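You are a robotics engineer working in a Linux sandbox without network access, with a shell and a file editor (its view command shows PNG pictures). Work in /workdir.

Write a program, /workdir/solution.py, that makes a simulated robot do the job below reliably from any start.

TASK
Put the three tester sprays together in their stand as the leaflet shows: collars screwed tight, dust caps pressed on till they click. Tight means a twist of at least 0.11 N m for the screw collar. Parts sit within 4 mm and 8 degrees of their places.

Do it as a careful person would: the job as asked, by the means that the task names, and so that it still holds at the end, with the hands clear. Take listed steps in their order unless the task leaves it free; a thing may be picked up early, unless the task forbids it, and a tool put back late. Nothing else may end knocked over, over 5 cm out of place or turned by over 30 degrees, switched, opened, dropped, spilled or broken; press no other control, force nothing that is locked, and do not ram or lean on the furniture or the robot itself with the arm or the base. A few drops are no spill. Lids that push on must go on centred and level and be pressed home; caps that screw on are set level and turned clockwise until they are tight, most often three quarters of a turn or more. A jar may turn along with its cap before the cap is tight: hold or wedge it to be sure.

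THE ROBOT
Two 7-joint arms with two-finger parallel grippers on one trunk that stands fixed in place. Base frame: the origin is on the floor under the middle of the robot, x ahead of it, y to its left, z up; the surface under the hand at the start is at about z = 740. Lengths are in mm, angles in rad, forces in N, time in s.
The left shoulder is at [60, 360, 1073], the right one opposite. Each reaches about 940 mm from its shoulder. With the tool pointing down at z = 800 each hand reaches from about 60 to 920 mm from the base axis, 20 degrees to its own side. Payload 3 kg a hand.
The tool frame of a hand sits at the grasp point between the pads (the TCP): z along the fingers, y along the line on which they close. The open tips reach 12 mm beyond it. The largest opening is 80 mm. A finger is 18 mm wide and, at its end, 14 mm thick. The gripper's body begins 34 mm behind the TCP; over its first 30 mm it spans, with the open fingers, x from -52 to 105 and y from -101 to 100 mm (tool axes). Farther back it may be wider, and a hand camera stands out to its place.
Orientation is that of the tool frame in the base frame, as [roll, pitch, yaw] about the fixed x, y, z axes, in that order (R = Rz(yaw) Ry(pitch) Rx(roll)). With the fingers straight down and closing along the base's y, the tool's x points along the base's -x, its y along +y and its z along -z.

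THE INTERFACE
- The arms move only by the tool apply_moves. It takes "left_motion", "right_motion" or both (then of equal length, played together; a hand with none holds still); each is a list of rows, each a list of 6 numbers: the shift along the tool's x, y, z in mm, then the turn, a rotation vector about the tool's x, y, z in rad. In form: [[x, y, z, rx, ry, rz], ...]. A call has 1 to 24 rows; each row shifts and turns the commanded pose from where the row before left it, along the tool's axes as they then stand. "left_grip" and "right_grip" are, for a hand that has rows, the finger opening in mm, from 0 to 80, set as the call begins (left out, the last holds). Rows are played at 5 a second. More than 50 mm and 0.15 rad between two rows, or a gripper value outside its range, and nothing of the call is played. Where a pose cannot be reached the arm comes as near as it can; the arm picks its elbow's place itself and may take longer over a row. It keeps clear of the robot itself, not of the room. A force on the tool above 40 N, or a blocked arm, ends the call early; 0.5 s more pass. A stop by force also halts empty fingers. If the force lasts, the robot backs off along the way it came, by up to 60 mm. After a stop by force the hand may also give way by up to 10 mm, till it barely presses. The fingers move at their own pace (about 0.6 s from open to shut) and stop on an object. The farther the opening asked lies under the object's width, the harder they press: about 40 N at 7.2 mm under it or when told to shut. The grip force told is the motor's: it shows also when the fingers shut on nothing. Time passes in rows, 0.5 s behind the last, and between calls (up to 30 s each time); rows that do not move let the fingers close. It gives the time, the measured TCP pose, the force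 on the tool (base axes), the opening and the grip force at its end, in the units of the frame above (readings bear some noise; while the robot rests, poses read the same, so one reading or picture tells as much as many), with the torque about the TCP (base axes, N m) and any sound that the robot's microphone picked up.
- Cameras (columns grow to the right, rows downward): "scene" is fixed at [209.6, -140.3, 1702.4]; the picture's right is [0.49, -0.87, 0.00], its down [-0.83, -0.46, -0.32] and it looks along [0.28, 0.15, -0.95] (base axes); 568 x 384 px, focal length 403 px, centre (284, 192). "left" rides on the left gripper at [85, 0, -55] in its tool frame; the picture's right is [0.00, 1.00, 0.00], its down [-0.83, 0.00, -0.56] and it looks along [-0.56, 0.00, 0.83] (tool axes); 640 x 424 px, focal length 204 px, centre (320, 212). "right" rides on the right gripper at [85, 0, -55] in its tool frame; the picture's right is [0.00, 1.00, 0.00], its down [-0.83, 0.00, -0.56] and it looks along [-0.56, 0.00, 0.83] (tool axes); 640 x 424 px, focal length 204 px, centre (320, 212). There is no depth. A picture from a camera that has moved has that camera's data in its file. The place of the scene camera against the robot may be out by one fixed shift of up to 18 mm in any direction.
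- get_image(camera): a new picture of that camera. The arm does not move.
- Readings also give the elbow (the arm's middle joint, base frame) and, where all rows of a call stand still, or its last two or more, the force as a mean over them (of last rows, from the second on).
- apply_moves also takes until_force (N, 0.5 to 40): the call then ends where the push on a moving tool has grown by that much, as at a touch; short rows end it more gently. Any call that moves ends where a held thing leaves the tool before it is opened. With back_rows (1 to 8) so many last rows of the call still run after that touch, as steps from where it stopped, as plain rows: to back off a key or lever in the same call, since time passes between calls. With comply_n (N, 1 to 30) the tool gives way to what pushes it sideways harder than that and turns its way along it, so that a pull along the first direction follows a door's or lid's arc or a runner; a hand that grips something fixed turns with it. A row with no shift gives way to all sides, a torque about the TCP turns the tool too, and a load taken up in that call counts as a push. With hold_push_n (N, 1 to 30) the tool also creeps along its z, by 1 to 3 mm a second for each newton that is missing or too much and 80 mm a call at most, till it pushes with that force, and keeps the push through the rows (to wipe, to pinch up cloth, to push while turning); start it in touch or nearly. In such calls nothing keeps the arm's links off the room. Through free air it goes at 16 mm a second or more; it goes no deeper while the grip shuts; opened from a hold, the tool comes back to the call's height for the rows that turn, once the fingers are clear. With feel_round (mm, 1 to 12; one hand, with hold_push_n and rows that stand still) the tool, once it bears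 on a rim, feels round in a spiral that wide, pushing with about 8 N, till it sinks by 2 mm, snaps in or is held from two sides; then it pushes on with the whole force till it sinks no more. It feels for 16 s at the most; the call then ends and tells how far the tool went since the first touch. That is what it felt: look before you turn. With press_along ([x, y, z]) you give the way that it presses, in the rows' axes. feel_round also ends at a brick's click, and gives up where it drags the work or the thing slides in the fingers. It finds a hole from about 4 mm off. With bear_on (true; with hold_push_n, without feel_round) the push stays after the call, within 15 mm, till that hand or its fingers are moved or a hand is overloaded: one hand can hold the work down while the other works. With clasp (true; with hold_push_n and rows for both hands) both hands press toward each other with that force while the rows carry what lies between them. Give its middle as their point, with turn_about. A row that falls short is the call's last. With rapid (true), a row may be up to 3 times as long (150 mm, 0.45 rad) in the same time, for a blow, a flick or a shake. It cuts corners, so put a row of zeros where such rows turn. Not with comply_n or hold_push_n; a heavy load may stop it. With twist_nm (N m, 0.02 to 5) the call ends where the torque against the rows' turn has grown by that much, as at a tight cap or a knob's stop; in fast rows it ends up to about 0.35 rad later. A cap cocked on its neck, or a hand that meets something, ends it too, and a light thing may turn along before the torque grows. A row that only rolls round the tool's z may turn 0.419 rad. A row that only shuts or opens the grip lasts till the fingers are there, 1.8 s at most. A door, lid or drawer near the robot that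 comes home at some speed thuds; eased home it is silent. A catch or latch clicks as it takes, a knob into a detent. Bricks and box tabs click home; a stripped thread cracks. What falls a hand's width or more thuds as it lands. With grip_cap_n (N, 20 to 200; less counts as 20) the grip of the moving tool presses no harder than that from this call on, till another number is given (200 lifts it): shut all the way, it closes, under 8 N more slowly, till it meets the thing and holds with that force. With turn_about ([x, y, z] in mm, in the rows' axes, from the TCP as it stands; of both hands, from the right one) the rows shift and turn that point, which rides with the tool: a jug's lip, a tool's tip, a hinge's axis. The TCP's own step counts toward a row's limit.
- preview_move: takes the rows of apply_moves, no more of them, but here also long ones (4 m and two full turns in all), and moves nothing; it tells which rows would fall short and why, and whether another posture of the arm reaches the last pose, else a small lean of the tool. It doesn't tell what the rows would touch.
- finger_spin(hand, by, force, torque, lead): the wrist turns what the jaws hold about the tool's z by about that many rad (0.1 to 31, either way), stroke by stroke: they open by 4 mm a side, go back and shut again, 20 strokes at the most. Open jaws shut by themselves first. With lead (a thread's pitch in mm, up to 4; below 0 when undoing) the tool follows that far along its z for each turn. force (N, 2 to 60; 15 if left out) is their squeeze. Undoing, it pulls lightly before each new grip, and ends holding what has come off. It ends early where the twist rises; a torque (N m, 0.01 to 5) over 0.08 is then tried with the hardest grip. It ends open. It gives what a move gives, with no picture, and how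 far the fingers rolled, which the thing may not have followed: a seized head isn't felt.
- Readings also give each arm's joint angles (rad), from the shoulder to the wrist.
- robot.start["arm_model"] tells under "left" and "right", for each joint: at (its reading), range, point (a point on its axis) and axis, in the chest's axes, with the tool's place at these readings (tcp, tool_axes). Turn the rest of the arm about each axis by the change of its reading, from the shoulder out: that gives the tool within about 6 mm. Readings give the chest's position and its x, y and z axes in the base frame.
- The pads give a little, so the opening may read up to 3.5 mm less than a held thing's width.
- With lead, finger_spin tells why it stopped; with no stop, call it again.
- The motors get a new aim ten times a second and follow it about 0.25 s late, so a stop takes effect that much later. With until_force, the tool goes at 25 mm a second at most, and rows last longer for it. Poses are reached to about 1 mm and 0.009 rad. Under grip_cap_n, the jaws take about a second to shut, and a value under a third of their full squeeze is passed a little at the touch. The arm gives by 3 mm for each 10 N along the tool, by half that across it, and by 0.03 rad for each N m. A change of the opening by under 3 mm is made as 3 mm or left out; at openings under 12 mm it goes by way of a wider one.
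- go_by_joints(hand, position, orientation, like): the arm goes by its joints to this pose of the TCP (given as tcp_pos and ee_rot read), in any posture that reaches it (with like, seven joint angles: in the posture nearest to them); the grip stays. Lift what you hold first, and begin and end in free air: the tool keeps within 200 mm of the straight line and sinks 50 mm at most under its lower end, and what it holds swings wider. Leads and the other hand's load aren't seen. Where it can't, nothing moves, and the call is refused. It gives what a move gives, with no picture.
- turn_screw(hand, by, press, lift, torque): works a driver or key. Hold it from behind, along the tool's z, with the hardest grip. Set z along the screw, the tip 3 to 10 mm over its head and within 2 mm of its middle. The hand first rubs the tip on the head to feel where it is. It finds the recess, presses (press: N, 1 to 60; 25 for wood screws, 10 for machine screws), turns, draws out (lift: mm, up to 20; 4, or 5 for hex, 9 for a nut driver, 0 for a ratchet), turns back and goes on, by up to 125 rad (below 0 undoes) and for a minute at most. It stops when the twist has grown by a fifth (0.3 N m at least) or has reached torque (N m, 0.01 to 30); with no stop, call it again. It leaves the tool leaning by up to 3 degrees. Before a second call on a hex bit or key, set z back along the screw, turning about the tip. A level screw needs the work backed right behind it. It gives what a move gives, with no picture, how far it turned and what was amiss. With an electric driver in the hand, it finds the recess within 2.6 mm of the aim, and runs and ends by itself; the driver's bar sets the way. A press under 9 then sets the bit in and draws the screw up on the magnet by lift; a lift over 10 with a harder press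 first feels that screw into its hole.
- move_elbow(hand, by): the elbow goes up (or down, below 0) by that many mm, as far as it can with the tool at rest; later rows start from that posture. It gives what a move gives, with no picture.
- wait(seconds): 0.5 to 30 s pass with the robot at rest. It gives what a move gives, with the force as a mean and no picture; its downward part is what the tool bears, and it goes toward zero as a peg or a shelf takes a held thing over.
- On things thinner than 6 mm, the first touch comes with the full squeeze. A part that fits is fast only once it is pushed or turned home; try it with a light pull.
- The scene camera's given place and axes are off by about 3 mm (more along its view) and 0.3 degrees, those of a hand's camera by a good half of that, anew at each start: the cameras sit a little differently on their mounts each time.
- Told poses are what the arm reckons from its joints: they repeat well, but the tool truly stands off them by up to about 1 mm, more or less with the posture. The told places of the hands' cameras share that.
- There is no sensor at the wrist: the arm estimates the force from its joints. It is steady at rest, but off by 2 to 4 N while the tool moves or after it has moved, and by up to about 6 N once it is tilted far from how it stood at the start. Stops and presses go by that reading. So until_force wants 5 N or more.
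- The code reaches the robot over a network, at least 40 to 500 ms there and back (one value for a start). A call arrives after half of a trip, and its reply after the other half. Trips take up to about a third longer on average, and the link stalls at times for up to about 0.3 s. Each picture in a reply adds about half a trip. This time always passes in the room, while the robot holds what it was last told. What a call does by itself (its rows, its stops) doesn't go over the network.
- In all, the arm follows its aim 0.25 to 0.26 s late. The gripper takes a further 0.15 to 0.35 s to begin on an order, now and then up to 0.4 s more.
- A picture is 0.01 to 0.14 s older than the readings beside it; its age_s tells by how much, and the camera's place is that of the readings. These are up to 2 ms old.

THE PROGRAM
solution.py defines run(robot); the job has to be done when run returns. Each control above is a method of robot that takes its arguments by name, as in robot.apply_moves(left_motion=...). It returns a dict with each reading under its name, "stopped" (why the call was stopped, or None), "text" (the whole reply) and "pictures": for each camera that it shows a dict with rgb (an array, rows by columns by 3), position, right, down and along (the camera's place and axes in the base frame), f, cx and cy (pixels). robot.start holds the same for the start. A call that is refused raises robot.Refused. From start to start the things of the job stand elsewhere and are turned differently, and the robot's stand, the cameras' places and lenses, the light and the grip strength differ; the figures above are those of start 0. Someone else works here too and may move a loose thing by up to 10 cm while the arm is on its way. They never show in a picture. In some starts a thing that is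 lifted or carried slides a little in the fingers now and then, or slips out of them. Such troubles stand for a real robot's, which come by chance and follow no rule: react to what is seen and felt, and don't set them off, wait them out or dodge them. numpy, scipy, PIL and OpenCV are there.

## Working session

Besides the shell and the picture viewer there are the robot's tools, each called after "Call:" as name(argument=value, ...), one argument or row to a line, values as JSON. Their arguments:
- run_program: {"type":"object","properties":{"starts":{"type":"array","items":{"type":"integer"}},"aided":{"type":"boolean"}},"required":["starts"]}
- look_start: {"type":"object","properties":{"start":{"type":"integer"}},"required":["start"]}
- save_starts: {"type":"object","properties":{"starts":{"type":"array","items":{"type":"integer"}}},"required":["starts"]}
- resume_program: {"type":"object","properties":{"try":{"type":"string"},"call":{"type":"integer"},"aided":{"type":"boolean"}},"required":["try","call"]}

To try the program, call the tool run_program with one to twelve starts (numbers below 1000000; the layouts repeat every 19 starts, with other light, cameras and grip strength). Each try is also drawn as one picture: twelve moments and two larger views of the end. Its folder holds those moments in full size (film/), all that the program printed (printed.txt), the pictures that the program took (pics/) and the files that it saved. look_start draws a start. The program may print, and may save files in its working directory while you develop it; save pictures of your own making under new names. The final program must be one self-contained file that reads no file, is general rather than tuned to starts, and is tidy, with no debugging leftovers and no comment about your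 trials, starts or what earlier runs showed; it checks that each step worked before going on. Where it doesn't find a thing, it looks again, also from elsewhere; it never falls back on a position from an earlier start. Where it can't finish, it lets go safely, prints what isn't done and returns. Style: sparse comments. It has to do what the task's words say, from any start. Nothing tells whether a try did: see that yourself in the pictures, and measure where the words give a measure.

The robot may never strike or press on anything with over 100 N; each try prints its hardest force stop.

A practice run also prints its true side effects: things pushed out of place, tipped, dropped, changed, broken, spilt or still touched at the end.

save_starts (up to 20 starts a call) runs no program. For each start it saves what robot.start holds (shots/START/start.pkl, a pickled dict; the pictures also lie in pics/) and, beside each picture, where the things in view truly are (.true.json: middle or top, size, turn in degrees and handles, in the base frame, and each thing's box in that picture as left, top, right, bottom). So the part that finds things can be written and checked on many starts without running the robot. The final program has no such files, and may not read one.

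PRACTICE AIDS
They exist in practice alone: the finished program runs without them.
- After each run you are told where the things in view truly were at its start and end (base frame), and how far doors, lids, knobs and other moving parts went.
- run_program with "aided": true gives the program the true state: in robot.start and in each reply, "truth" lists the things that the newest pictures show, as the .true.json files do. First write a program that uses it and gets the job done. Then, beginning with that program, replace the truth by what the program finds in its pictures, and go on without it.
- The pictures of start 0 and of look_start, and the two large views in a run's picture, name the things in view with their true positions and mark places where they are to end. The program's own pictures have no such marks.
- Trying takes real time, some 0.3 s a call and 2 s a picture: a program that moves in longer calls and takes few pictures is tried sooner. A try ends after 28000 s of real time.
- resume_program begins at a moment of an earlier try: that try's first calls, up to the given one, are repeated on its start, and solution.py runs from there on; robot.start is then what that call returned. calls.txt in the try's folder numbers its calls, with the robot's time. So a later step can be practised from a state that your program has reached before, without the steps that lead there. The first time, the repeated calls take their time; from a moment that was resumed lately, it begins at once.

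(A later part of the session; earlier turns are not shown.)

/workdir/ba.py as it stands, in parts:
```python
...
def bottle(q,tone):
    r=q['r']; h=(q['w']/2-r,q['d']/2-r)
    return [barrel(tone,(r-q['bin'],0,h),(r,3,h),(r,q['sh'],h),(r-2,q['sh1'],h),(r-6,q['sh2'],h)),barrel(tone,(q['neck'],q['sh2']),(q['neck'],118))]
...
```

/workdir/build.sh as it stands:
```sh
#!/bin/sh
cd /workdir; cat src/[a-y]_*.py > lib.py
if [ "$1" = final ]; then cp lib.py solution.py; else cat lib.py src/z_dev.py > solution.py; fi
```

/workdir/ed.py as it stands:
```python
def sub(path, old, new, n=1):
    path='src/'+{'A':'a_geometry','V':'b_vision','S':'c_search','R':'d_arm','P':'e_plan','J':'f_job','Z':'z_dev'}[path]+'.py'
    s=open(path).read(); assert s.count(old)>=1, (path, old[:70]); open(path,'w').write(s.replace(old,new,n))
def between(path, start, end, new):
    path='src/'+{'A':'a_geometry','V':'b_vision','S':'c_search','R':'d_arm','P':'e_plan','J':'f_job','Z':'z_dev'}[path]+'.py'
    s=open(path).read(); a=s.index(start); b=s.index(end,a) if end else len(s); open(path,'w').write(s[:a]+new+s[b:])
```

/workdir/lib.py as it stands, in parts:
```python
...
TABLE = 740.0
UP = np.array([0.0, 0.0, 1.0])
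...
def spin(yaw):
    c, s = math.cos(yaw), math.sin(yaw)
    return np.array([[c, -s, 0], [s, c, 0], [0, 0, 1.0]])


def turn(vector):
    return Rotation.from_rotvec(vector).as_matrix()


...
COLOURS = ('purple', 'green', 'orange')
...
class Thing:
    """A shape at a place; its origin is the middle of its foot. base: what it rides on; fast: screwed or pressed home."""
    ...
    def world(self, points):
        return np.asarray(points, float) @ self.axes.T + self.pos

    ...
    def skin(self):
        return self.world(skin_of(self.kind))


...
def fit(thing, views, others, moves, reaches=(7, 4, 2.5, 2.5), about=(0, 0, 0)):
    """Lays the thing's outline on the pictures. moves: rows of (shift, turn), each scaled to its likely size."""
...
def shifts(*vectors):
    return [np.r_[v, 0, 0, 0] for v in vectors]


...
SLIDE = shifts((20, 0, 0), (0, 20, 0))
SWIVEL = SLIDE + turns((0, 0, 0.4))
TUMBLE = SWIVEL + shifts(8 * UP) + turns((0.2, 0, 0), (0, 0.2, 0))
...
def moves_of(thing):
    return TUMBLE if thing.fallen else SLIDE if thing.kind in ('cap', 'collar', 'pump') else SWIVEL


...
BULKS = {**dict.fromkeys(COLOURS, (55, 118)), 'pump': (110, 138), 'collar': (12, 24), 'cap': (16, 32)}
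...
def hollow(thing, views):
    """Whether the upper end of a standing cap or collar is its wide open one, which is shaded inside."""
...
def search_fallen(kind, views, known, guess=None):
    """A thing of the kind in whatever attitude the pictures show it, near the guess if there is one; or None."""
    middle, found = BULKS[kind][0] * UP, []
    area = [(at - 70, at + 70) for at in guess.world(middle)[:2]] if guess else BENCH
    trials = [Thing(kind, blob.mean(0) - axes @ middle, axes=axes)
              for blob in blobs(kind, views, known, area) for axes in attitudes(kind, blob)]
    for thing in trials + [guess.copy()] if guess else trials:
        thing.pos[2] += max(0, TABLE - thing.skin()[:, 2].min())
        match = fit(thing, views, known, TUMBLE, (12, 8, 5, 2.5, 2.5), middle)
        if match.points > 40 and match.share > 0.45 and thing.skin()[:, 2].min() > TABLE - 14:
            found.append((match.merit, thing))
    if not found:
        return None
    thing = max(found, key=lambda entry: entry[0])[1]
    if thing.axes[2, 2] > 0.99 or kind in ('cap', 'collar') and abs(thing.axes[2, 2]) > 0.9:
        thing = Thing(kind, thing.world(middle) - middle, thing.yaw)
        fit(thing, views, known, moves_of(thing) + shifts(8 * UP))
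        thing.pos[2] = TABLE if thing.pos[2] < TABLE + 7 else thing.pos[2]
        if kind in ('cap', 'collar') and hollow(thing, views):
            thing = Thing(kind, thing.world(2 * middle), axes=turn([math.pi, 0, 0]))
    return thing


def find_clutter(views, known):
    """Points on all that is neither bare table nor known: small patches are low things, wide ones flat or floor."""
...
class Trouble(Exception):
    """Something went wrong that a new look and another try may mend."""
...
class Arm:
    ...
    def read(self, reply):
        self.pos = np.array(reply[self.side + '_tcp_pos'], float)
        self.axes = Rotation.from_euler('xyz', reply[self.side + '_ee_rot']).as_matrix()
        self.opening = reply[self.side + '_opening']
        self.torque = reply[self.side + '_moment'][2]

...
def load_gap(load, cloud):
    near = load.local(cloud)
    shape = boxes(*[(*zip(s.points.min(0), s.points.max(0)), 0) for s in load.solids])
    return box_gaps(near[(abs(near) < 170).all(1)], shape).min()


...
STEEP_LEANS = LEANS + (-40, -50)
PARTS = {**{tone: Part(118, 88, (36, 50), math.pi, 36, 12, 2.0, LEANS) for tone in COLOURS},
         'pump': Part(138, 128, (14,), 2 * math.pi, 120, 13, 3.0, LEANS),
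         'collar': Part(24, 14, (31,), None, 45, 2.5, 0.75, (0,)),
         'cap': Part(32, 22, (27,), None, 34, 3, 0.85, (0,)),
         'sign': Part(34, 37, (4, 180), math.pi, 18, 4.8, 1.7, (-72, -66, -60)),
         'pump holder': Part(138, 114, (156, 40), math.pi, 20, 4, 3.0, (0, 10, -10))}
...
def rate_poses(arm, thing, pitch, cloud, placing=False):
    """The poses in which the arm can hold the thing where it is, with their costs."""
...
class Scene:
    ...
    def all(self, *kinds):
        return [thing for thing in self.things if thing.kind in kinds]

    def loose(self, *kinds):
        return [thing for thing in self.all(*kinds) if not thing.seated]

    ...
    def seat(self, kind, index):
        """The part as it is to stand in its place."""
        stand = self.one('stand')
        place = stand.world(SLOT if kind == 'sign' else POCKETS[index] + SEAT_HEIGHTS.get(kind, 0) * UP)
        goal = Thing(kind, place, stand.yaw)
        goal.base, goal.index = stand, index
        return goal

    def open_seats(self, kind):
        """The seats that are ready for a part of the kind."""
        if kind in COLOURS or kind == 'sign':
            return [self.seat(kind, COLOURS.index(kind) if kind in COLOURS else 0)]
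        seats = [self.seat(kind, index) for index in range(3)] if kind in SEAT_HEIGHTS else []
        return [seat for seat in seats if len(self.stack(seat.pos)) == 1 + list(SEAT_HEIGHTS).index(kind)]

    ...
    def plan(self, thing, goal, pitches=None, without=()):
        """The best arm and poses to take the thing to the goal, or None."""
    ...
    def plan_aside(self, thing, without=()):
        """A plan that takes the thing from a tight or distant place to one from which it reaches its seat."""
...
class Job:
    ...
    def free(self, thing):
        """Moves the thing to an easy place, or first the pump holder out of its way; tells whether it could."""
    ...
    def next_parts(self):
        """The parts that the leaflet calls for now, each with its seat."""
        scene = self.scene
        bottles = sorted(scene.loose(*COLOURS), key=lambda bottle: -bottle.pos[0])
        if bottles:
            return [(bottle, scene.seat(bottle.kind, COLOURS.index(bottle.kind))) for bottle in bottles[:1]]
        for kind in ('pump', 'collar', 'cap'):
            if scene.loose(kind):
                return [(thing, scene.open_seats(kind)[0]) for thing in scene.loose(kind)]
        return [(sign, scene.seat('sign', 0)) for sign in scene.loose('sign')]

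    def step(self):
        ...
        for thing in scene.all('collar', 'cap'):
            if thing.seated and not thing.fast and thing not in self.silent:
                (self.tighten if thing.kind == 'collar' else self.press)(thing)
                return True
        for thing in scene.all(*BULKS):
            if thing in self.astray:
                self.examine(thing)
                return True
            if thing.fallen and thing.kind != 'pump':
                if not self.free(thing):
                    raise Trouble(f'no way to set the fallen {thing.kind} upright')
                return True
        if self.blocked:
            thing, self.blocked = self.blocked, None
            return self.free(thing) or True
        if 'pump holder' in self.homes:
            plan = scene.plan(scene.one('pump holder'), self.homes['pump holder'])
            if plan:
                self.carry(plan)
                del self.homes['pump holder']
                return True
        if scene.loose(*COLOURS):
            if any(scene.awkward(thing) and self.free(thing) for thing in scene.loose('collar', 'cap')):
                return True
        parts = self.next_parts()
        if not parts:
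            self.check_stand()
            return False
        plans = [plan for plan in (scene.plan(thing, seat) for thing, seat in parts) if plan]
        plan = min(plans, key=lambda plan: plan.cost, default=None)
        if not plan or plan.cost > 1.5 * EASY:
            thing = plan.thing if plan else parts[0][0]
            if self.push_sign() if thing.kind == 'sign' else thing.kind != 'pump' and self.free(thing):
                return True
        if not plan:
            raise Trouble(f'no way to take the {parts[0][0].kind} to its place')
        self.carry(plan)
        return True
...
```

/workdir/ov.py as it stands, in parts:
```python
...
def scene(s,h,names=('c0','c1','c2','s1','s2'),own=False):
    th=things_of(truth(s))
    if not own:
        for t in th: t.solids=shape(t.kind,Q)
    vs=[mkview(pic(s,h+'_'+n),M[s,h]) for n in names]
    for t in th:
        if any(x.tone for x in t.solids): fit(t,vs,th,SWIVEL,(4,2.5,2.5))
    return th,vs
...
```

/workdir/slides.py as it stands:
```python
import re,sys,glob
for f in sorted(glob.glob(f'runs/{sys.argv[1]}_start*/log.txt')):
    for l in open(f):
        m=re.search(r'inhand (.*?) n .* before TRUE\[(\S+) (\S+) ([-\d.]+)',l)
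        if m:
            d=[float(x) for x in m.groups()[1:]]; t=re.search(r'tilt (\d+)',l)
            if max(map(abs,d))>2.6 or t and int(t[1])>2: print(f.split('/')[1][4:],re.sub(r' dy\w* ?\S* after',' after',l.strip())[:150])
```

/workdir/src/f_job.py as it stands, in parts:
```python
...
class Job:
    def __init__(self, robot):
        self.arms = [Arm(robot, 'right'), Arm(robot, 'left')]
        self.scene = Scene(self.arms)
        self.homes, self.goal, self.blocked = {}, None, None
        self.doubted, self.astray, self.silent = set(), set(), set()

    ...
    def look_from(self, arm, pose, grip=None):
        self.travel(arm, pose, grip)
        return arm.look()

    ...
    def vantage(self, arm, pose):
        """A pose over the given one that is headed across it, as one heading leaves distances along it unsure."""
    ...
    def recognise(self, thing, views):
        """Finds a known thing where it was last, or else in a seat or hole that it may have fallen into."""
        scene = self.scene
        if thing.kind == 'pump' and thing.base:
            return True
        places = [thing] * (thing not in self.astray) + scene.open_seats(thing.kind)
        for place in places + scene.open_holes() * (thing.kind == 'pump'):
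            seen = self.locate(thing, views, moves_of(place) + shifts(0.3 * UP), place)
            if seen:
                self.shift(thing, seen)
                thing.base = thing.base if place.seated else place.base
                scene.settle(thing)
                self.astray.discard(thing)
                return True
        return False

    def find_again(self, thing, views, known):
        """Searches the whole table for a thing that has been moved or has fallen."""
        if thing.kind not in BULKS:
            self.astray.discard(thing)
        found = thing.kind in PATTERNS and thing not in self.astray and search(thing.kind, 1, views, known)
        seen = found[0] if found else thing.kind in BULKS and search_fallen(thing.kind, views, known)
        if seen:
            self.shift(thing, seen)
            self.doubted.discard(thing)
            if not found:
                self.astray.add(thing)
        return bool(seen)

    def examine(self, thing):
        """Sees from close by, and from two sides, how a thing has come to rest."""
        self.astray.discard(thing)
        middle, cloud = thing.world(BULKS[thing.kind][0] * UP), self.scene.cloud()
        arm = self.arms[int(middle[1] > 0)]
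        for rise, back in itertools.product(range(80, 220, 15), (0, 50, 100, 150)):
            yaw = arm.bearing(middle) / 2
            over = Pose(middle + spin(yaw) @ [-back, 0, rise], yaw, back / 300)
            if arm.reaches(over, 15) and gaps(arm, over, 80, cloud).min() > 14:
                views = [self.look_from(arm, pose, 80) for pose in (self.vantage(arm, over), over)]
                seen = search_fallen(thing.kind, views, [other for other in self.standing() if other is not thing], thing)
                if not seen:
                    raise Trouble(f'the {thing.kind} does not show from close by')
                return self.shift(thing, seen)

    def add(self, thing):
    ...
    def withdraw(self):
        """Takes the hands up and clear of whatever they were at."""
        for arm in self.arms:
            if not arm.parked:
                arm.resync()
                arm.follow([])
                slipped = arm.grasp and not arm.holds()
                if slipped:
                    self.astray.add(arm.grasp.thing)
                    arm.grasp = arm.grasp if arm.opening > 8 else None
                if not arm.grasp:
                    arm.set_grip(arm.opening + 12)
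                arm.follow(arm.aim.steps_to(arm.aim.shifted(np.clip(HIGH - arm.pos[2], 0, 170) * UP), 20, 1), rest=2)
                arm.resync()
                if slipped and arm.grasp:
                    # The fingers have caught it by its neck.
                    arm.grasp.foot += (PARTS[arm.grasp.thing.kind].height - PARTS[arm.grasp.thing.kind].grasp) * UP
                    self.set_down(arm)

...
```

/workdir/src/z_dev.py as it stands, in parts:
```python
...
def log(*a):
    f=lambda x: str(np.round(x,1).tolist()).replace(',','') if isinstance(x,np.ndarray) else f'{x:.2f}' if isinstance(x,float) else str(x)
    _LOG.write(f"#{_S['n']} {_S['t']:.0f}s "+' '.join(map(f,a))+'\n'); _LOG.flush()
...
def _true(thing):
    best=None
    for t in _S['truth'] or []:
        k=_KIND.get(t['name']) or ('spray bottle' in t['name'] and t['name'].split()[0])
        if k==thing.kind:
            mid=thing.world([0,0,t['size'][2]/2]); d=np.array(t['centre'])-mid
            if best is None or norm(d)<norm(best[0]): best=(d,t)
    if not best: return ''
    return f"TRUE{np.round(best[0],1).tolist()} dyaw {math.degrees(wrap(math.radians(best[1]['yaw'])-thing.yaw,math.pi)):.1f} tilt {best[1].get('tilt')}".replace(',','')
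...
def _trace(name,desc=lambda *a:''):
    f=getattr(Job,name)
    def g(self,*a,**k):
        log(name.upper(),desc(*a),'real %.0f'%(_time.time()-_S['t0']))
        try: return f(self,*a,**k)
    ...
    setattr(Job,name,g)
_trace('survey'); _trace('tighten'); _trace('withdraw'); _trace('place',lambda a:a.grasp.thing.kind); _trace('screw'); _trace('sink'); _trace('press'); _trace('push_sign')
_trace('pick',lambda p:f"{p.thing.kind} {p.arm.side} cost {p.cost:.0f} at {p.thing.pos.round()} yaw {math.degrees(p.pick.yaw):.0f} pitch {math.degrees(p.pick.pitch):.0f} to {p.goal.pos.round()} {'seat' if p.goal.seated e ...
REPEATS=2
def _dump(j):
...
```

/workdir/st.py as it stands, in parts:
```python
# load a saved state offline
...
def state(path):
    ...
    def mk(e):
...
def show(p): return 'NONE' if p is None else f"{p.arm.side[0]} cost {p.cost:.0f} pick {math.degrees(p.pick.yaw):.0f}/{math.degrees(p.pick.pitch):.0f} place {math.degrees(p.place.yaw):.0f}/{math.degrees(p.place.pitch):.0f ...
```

```bash
cd /workdir && export OMP_NUM_THREADS=1 && python3 - <<'E'
from ed import *
between('S',"        thing.pos[2] = TABLE if","    return thing\n",'''        if kind in ('cap', 'collar') and hollow(thing, views):
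            thing = Thing(kind, thing.world(2 * middle), axes=turn([math.pi, 0, 0]))
            fit(thing, views, known, SLIDE + shifts(8 * UP))
        over = thing.skin()[:, 2].min() - TABLE
        thing.pos[2] -= over * (over < 7)
''')
sub('S',"    return TUMBLE if thing.fallen else SLIDE if thing.kind in ('cap', 'collar', 'pump') else SWIVEL",
"    return SLIDE if thing.kind in ('cap', 'collar', 'pump') and abs(thing.axes[2, 2]) > 0.99 else SWIVEL")
s=open('src/f_job.py').read()
s=s.replace("self.doubted, self.astray, self.silent = set(), set(), set()","self.doubted, self.silent = set(), set()\n        # Things that may have fallen, each with the pictures that show it since.\n        self.astray = {}")
s=s.replace("""            if not found:
                self.astray.add(thing)""","""            if not found:
                self.astray[thing] = views""")
s=s.replace("self.astray.add(thing)","self.astray[thing] = []").replace("self.astray.add(arm.grasp.thing)","self.astray[arm.grasp.thing] = []")
s=s.replace("""        self.astray.discard(thing)
        middle, cloud""","""        views = self.astray.pop(thing)
        middle, cloud""")
s=s.replace("self.astray.discard(thing)","self.astray.pop(thing, None)")
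s=s.replace("views = [self.look_from(arm, pose, 80) for pose in (self.vantage(arm, over), over)]","views = views + [self.look_from(arm, pose, 80) for pose in (self.vantage(arm, over), over)]")
open('src/f_job.py','w').write(s)
E
./build.sh; cat > pl4.py <<'E'
from st import *
import glob,pickle
rng=np.random.default_rng(int(sys.argv[2])); kind=sys.argv[1]
def lying(kind,xy,yaw):
    k=COLOURS[0] if kind=='bottle' else kind
    t=Thing(k,[*xy,0],axes=spin(yaw)@turn([0,math.radians(85 if k=='pump' else 90),0])@spin(math.pi/2*(k in COLOURS)))
    t.pos+=t.pos-t.world(BULKS[k][0]*UP); t.pos[2]+=TABLE-t.skin()[:,2].min(); return t
def stage(run):
    for f in sorted(glob.glob(run+'/state*s.json')):
        j=state(f); sc=j.scene
        if any(t.seated for t in sc.all('sign')): return
        n={'pump':3+1,'collar':6+1,'cap':9+1,'bottle':1}[kind]
        if sum(t.seated for t in sc.things)>=n: return j
res=[]
if __name__=='__main__':
  for run in sorted(glob.glob('runs/020_start*')):
    j=stage(run)
    if not j: continue
    sc=j.scene; old=(sc.loose(*COLOURS) if kind=='bottle' else sc.loose(kind))[0]; seat=sc.open_seats(old.kind)[0]; sc.things.remove(old); out=[]
    for _ in range(4):
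        while 1:
            t=lying(kind,(old.pos+rng.random()*(seat.pos-old.pos))[:2]+rng.normal(0,50,2),rng.random()*6.28)
            if kind=='bottle': t=Thing(old.kind,t.pos,axes=t.axes)
            if load_gap(t,sc.cloud())>1 and t.pos[0]>380: break
        sc.things.append(t); t0=time.time()
        p=sc.plan(t,seat) if kind=='pump' else sc.plan_aside(t)
        cloud=sc.cloud([t]); any_pick=min([c for a in sc.arms for pt in STEEP_LEANS for c,_ in rate_poses(a,t,math.radians(pt),cloud)],default=None)
        out.append(f"{show(p).split(' to')[0]} ({'-' if any_pick is None else round(any_pick)})"); res.append((bool(p),any_pick is not None)); sc.things.remove(t)
    print(run[5:],' | '.join(out))
  print(kind,np.mean(res,0))
E
(python3 pl4.py pump 0; python3 pl4.py bottle 0) > o1 & (python3 pl4.py cap 0; python3 pl4.py collar 0) > o2; wait; cat o1 o2
```

```text
020_start0 NONE (-) | NONE (-) | NONE (-) | NONE (-)
020_start11 NONE (-) | NONE (-) | NONE (-) | NONE (-)
020_start12 NONE (-) | NONE (-) | NONE (-) | NONE (-)
020_start15 NONE (-) | NONE (-) | NONE (-) | NONE (-)
020_start16 NONE (-) | NONE (-) | NONE (-) | NONE (-)
020_start4 NONE (-) | NONE (3) | NONE (-) | NONE (-)
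020_start5 NONE (-) | NONE (-) | NONE (-) | NONE (-)
020_start6 NONE (-) | NONE (-) | NONE (-) | NONE (-)
020_start7 NONE (-) | NONE (-) | NONE (-) | NONE (-)
020_start9 NONE (-) | NONE (-) | r cost 22 pick 66/10 place 178/-75 (1) | NONE (-)
pump [0.025 0.05 ]
020_start0 r cost 7 pick 53/10 place 37/-80 (0) | r cost 8 pick 83/10 place 68/-80 (1) | r cost 11 pick 125/10 place 20/-80 (2) | r cost 9 pick -4/10 place -20/-80 (1)
020_start10 NONE (1) | r cost 9 pick 173/10 place 68/-80 (0) | r cost 8 pick 166/10 place 61/-80 (0) | NONE (-)
020_start11 r cost 11 pick 133/10 place 117/-80 (3) | NONE (-) | r cost 9 pick 113/10 place 187/-80 (1) | NONE (8)
020_start12 NONE (-) | NONE (-) | NONE (-) | NONE (-)
020_start15 r cost 11 pick 170/20 place 64/-70 (1) | r cost 14 pick 185/10 place 80/-80 (5) | NONE (-) | NONE (7)
020_start16 NONE (11) | NONE (4) | l cost 15 pick -52/20 place -157/-70 (5) | r cost 13 pick 83/10 place 158/-80 (4)
020_start4 NONE (-) | l cost 10 pick -36/10 place -141/-80 (1) | NONE (-) | NONE (-)
020_start5 l cost 8 pick -132/10 place -148/-80 (1) | r cost 13 pick 151/10 place 45/-80 (3) | r cost 10 pick 148/10 place 43/-80 (0) | r cost 8 pick -46/10 place 29/-80 (0)
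020_start6 NONE (-) | NONE (-) | NONE (-) | NONE (-)
020_start7 NONE (-) | l cost 12 pick -152/10 place -167/-80 (2) | NONE (-) | NONE (-)
020_start9 NONE (-) | r cost 11 pick 42/10 place 116/-80 (0) | l cost 8 pick -69/10 place -85/-80 (1) | r cost 14 pick 11/10 place -95/-80 (4)
bottle [0.47727273 0.59090909]
020_start0 l cost 41 pick 1/0 place -49/-20 (1) | NONE (-) | NONE (-) | l cost 26 pick -136/-40 place -66/28 (7)
020_start11 l cost 19 pick 29/20 place -91/-50 (4) | l cost 72 pick -201/-40 place -41/-20 (20) | l cost 16 pick -206/20 place -96/-50 (0) | l cost 20 pick -182/20 place -92/-50 (2)
020_start12 NONE (-) | NONE (-) | NONE (-) | r cost 41 pick -7/0 place 43/0 (0)
020_start15 r cost 21 pick 166/20 place 126/-50 (4) | l cost 15 pick -157/20 place -117/-50 (0) | r cost 25 pick 133/20 place 133/-50 (10) | r cost 15 pick 62/20 place 132/-50 (0)
020_start16 r cost 16 pick 113/20 place 133/-50 (1) | l cost 43 pick 23/0 place -37/0 (2) | l cost 49 pick -72/0 place -42/20 (8) | NONE (-)
020_start4 NONE (-) | NONE (-) | NONE (-) | NONE (-)
020_start5 l cost 48 pick 30/0 place -50/0 (4) | l cost 21 pick -141/20 place -101/-50 (5) | NONE (-) | r cost 51 pick 211/10 place 31/0 (3)
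020_start6 NONE (-) | l cost 48 pick 17/0 place -43/-20 (6) | NONE (-) | NONE (-)
020_start7 l cost 17 pick -111/20 place -81/-50 (4) | r cost 20 pick 143/-40 place 33/28 (1) | l cost 14 pick 28/20 place -82/-50 (0) | l cost 13 pick -71/20 place -81/-50 (0)
020_start9 r cost 26 pick 123/20 place 113/-50 (10) | l cost 19 pick 94/-40 place -26/28 (1) | l cost 53 pick -10/0 place -30/0 (9) | r cost 28 pick 185/20 place 105/-50 (10)
cap [0.65 0.65]
020_start0 NONE (-) | NONE (-) | r cost 18 pick 53/10 place 143/-50 (0) | NONE (-)
020_start11 l cost 53 pick 44/0 place -36/-20 (8) | l cost 17 pick 29/10 place -101/-50 (1) | l cost 43 pick -21/0 place -31/-20 (0) | l cost 29 pick -206/10 place -106/-50 (3)
020_start12 NONE (-) | r cost 19 pick -96/-40 place 44/20 (2) | NONE (-) | r cost 17 pick 83/10 place -57/-50 (1)
020_start15 NONE (-) | l cost 18 pick -4/10 place 96/-50 (1) | l cost 48 pick -14/0 place -44/-20 (7) | l cost 42 pick 23/0 place -37/0 (0)
020_start16 l cost 19 pick -227/10 place -77/-50 (1) | r cost 18 pick 62/28 place 42/-35 (0) | r cost 19 pick 113/20 place 143/-50 (1) | NONE (-)
020_start4 NONE (-) | l cost 17 pick -34/10 place -164/-50 (0) | NONE (-) | NONE (-)
020_start5 NONE (-) | r cost 23 pick 23/10 place -27/-50 (0) | NONE (-) | r cost 18 pick 4/10 place -26/-50 (1)
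020_start6 r cost 20 pick 104/10 place 204/-50 (0) | l cost 19 pick -38/20 place -118/-50 (3) | NONE (-) | NONE (-)
020_start7 NONE (-) | NONE (-) | NONE (-) | NONE (-)
020_start9 NONE (-) | NONE (-) | NONE (-) | NONE (-)
collar [0.45 0.45]
```

```bash
cd /workdir && python3 slides.py 020 | cut -c1-170 | head -30; python3 slides.py 021 | cut -c1-170 | head; python3 slides.py 019 | cut -c1-170 | head; for s in 8 10; do echo == $s; grep -E "PICK|TROUBLE|PLACE|held thing|SURVEY" runs/020_start$s/log.txt | cut -c1-200; done; grep -B6 -A2 "held thing" runs/020_start9/log.txt | cut -c1-220 | head -12
```

```text
start0 #292 536s   inhand collar n 100 sh 1.00 dfoot [-0.2 -0.0 3.2] dpitch 0.0 before TRUE[0.5 -0.3 -2.8] after TRUE[0.3 -0.1 0.3] dyaw 58.2 tilt 0
start16 #434 690s   inhand sign n 99 sh 0.95 dfoot [5.1 -0.0 -3.4] dpitch 0.3 before TRUE[-0.5 -2.9 -1.3] d after TRUE[-0.6 -1.3 -7.2] dyaw 0.1 tilt 0
start16 #436 692s   inhand sign n 93 sh 0.89 dfoot [1.9 -0.0 -0.1] dpitch 1.1 before TRUE[-0.8 -1.4 -7.3] d after TRUE[-0.8 -1.9 -9.1] dyaw 0.1 tilt 0
start16 #506 779s   inhand sign n 98 sh 0.92 dfoot [4.2 -0.0 -1.2] dpitch 2.7 before TRUE[-1.4 -0.8 -6.1] d after TRUE[-1.4 -0.9 -10.5] dyaw -0.1 tilt 2
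start16 #508 781s   inhand sign n 101 sh 0.94 dfoot [2.0 -0.0 2.7] dpitch 1.4 before TRUE[-1.1 -1.2 -10.7]  after TRUE[-1.0 -4.4 -11.8] dyaw -0.1 tilt 2
start16 #581 870s   inhand sign n 93 sh 0.86 dfoot [-0.1 -0.0 0.7] dpitch 0.2 before TRUE[-0.7 -4.0 -12.9]  after TRUE[-0.7 -4.7 -12.5] dyaw 0.1 tilt 1
start16 #583 872s   inhand sign n 95 sh 0.88 dfoot [-0.3 -0.0 1.1] dpitch 0.1 before TRUE[-0.5 -5.5 -12.4]  after TRUE[-0.4 -6.4 -11.8] dyaw 0.5 tilt 1
start5 #355 667s   inhand sign n 0 sh 0.00 dfoot [0.0 0.0 -0.0] dpitch -0.0 before TRUE[-0.7 -12.0 -29.4] after TRUE[-0.7 -12.0 -29.4] dyaw 0.5 tilt 19
start5 #357 669s   inhand sign n 10 sh 0.14 dfoot [75.6 -0.0 -27.5] dpitch 48.8 before TRUE[-2.1 -6.1 -15.5]  after TRUE[-2.1 -6.1 -15.5] dyaw 1.3 tilt 9
start6 #348 594s   inhand sign n 98 sh 0.92 dfoot [0.9 -0.0 -0.9] dpitch 0.6 before TRUE[-0.1 0.3 -7.9] after TRUE[-0.1 0.9 -9.1] dyaw 0.3 tilt 1
start6 #420 690s   inhand sign n 41 sh 0.37 dfoot [36.4 -0.0 -7.2] dpitch 23.5 before TRUE[-1.1 3.3 4.8] after TRUE[-1.1 3.3 4.8] dyaw 1.0 tilt 9
start6 #422 692s   inhand sign n 56 sh 0.51 dfoot [37.1 -0.0 -7.4] dpitch 23.9 before TRUE[-1.7 2.7 5.0] after TRUE[-1.8 5.4 -31.1] dyaw 0.5 tilt 9
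start7 #58 112s   inhand green n 103 sh 0.67 dfoot [1.8 0.0 -1.0] dpitch 1.3 before TRUE[-0.9 -2.9 0.3] after TRUE[-1.0 -0.9 -0.0] dyaw -0.3 tilt 0
start7 #404 820s   inhand sign n 100 sh 0.99 dfoot [-0.8 -0.0 -2.5] dpitch -0.4 before TRUE[0.6 -4.9 -0.6] after TRUE[0.5 -2.3 -0.6] dyaw -0.4 tilt 1
start8 #62 132s   inhand cap n 100 sh 0.83 dfoot [-2.0 -0.0 -0.8] dpitch -0.1 before TRUE[2.8 0.5 0.2] after TRUE[0.7 0.1 0.1] dyaw 11.0 tilt 0
start9 #245 499s   inhand pump holder n 97 sh 0.83 dfoot [0.1 -0.0 -0.0] dpitch -0.1 before TRUE[0.8 -0.1 -3.2] after TRUE[0.7 -0.1 -3.2] dyaw -0.2 tilt 0
start9 #281 558s   inhand pump holder n 99 sh 0.85 dfoot [-0.0 0.0 0.1] dpitch -0.3 before TRUE[0.7 -0.1 -4.3] after TRUE[0.8 -0.0 -4.3] dyaw -0.3 tilt 0
start19 #43 82s   inhand green n 114 sh 0.67 dfoot [-0.6 -0.0 0.2] dpitch -0.1 before TRUE[0.4 0.4 3.1] after TRUE[0.5 1.0 3.3] dyaw -0.2 tilt 0
start1 #59 101s   inhand orange n 85 sh 0.65 dfoot [0.2 0.0 -0.0] dpitch 0.2 before TRUE[1.3 -0.2 -0.1] after TRUE[1.3 -0.0 -0.1] dyaw 0.2 tilt 3
start2 #97 188s   inhand pump n 80 sh 0.38 dfoot [9.7 0.0 -4.2] dpitch 3.3 before TRUE[7.3 -2.4 0.2] after TRUE[7.3 -2.4 0.2] dyaw -1.0 tilt 6
start3 #91 152s   inhand pump n 102 sh 0.53 dfoot [0.0 0.0 0.0] dpitch 0.0 before TRUE[2.2 -2.0 0.2] after TRUE[2.2 -2.1 0.3] dyaw 0.3 tilt 4
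== 8
#0 0s SURVEY  real 0
#14 25s PICK cap right cost 13 at [ 803. -291.  740.] yaw -80 pitch -20 to [480.   0. 740.] spot real 67
#17 40s TROUBLE in pick the purple seems to have moved
#19 45s SURVEY  real 99
#32 68s PICK green right cost 3 at [ 730. -263.  740.] yaw -52 pitch 0 to [675. -87. 750.] seat real 162
#35 78s TROUBLE in pick the collar seems to have moved
#37 82s SURVEY  real 197
#50 104s PICK cap right cost 12 at [ 807. -294.  740.] yaw -80 pitch -20 to [480.  15. 740.] spot real 248
#60 127s PLACE cap real 309
#69 142s PICK green right cost 1 at [ 730. -263.  740.] yaw -52 pitch 0 to [675. -87. 750.] seat real 352
#76 154s PLACE green real 384
#77 155s     r 11 {} [727.2 -261.0 862.1] yaw 2.276 F [-1.4 1.4 0.1] Mz -0.11 op 23.50 stopped in row 1 (right hand): the held thing left the tool; the commanded pose is now the measured one
#77 155s TROUBLE in place the right arm was stopped: stopped in row 1 (right hand): the held thing left the tool; the commanded pose is now the measured one
#79 160s SURVEY  real 395
#92 182s PICK green right cost 3 at [ 735. -258.  740.] yaw -50 pitch 0 to [675. -87. 750.] seat real 455
#101 202s PLACE green real 504
#102 205s     r 11 {} [692.7 -138.9 903.8] yaw 2.875 F [-2.1 -1.0 2.5] Mz -0.01 op 0.00 stopped in row 7 (right hand): the held thing left the tool; the commanded pose is now the measured one
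#102 205s TROUBLE in place the right arm was stopped: stopped in row 7 (right hand): the held thing left the tool; the commanded pose is now the measured one
== 10
#0 0s SURVEY  real 0
#14 28s PICK purple right cost 4 at [727. -29. 740.] yaw -2 pitch 0 to [618.  47. 750.] seat real 75
#22 52s PLACE purple real 117
#32 70s PICK green right cost 3 at [ 709. -152.  740.] yaw 100 pitch 0 to [616. -29. 750.] seat real 188
#41 87s PLACE green real 222
#42 89s     r 8 {} [614.7 -29.0 919.7] yaw -1.590 F [-0.8 -0.1 0.3] Mz -0.01 op 6.50 stopped in row 8 (right hand): the held thing left the tool; the commanded pose is now the measured one
#42 89s TROUBLE in place the right arm was stopped: stopped in row 8 (right hand): the held thing left the tool; the commanded pose is now the measured one
#44 93s SURVEY  real 234
#70 147s TROUBLE in survey not found: green
#72 154s SURVEY  real 371
#98 206s TROUBLE in survey not found: green
#100 214s SURVEY  real 509
#126 266s TROUBLE in survey not found: green
#420 824s     r 24 {'grip': 18.0} [548.0 -129.2 891.9] yaw 1.274 F [-2.3 1.5 1.4] Mz -0.20 op 18.00 
#421 825s     r 3 {'grip': 18.0} [547.7 -129.4 849.1] yaw 1.267 F [-0.3 1.4 0.9] Mz -0.14 op 18.00 
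#422 825s   locate sign 1 True n 120 sh 1.00 d [2.5 1.3] -0.1 at [577.8 -43.7 750.0] TRUE[-1.8 -1.3 0.0] dyaw -0.1 tilt 0
#424 827s   locate sign 2 True n 209 sh 1.00 d [0.0 -0.0] -0.0 at [577.9 -43.7 750.0] TRUE[-1.9 -1.3 0.0] dyaw -0.0 tilt 0
#427 832s     r 4 {'until_force': 8} [549.6 -128.3 787.3] yaw 1.269 F [-1.0 2.6 1.0] Mz -0.20 op 18.00 
#428 833s     r 1 {'grip': 0.0} [549.6 -128.3 787.4] yaw 1.267 F [-1.3 2.7 1.3] Mz -0.22 op 3.60 
#429 834s     r 2 {} [549.5 -128.6 816.8] yaw 1.262 F [-0.4 3.1 1.3] Mz -0.33 op 0.00 stopped in row 2 (right hand): the held thing left the tool; the commanded pose is now the measured one
#429 834s TROUBLE in pick the right arm was stopped: stopped in row 2 (right hand): the held thing left the tool; the commanded pose is now the measured one
#429 834s WITHDRAW  real 2760
#430 836s     r 1 {'grip': 12.0} [549.6 -128.7 816.7] yaw 1.262 F [-0.7 3.1 1.3] Mz -0.36 op 11.90 
```

```bash
cd /workdir && export OMP_NUM_THREADS=1 && python3 - <<'E'
from ed import *
sub('J',"""            if thing.fallen and thing.kind != 'pump':
                if not self.free(thing):
                    raise Trouble(f'no way to set the fallen {thing.kind} upright')
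                return True
""","""            if thing.fallen and thing.kind != 'pump' and self.free(thing):
                return True
""")
sub('J',"key=lambda bottle: -bottle.pos[0])","key=lambda bottle: (bottle.fallen, -bottle.pos[0]))")
sub('J',"""        plans = [plan for plan in (scene.plan(thing, seat) for thing, seat in parts) if plan]
        plan = min(plans, key=lambda plan: plan.cost, default=None)""","""        plans = [scene.plan(thing, seat) for thing, seat in parts if PARTS[thing.kind].symmetry or not thing.fallen]
        plan = min(filter(None, plans), key=lambda plan: plan.cost, default=None)""")
sub('Z',"REPEATS=2","REPEATS=3")
sub('Z',"_trace('survey');","""_sf=search_fallen
def search_fallen(kind,views,known,guess=None):
    t=_sf(kind,views,known,guess); log('  FALLEN',kind,len(views),*([t.pos,'tilt %.0f'%math.degrees(math.acos(np.clip(t.axes[2,2],-1,1))),_true(t)] if t else ['NONE'])); return t
_trace('examine',lambda t:t.kind); _trace('set_down'); _trace('survey');""")
sub('Z',"            mid=thing.world([0,0,t['size'][2]/2]); d=","            mid=thing.world([0,0,(BULKS[k][1] if k in BULKS else t['size'][2])/2]); d=")
E
./build.sh; python3 -c "import solution"
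```

```text
(no output)
```

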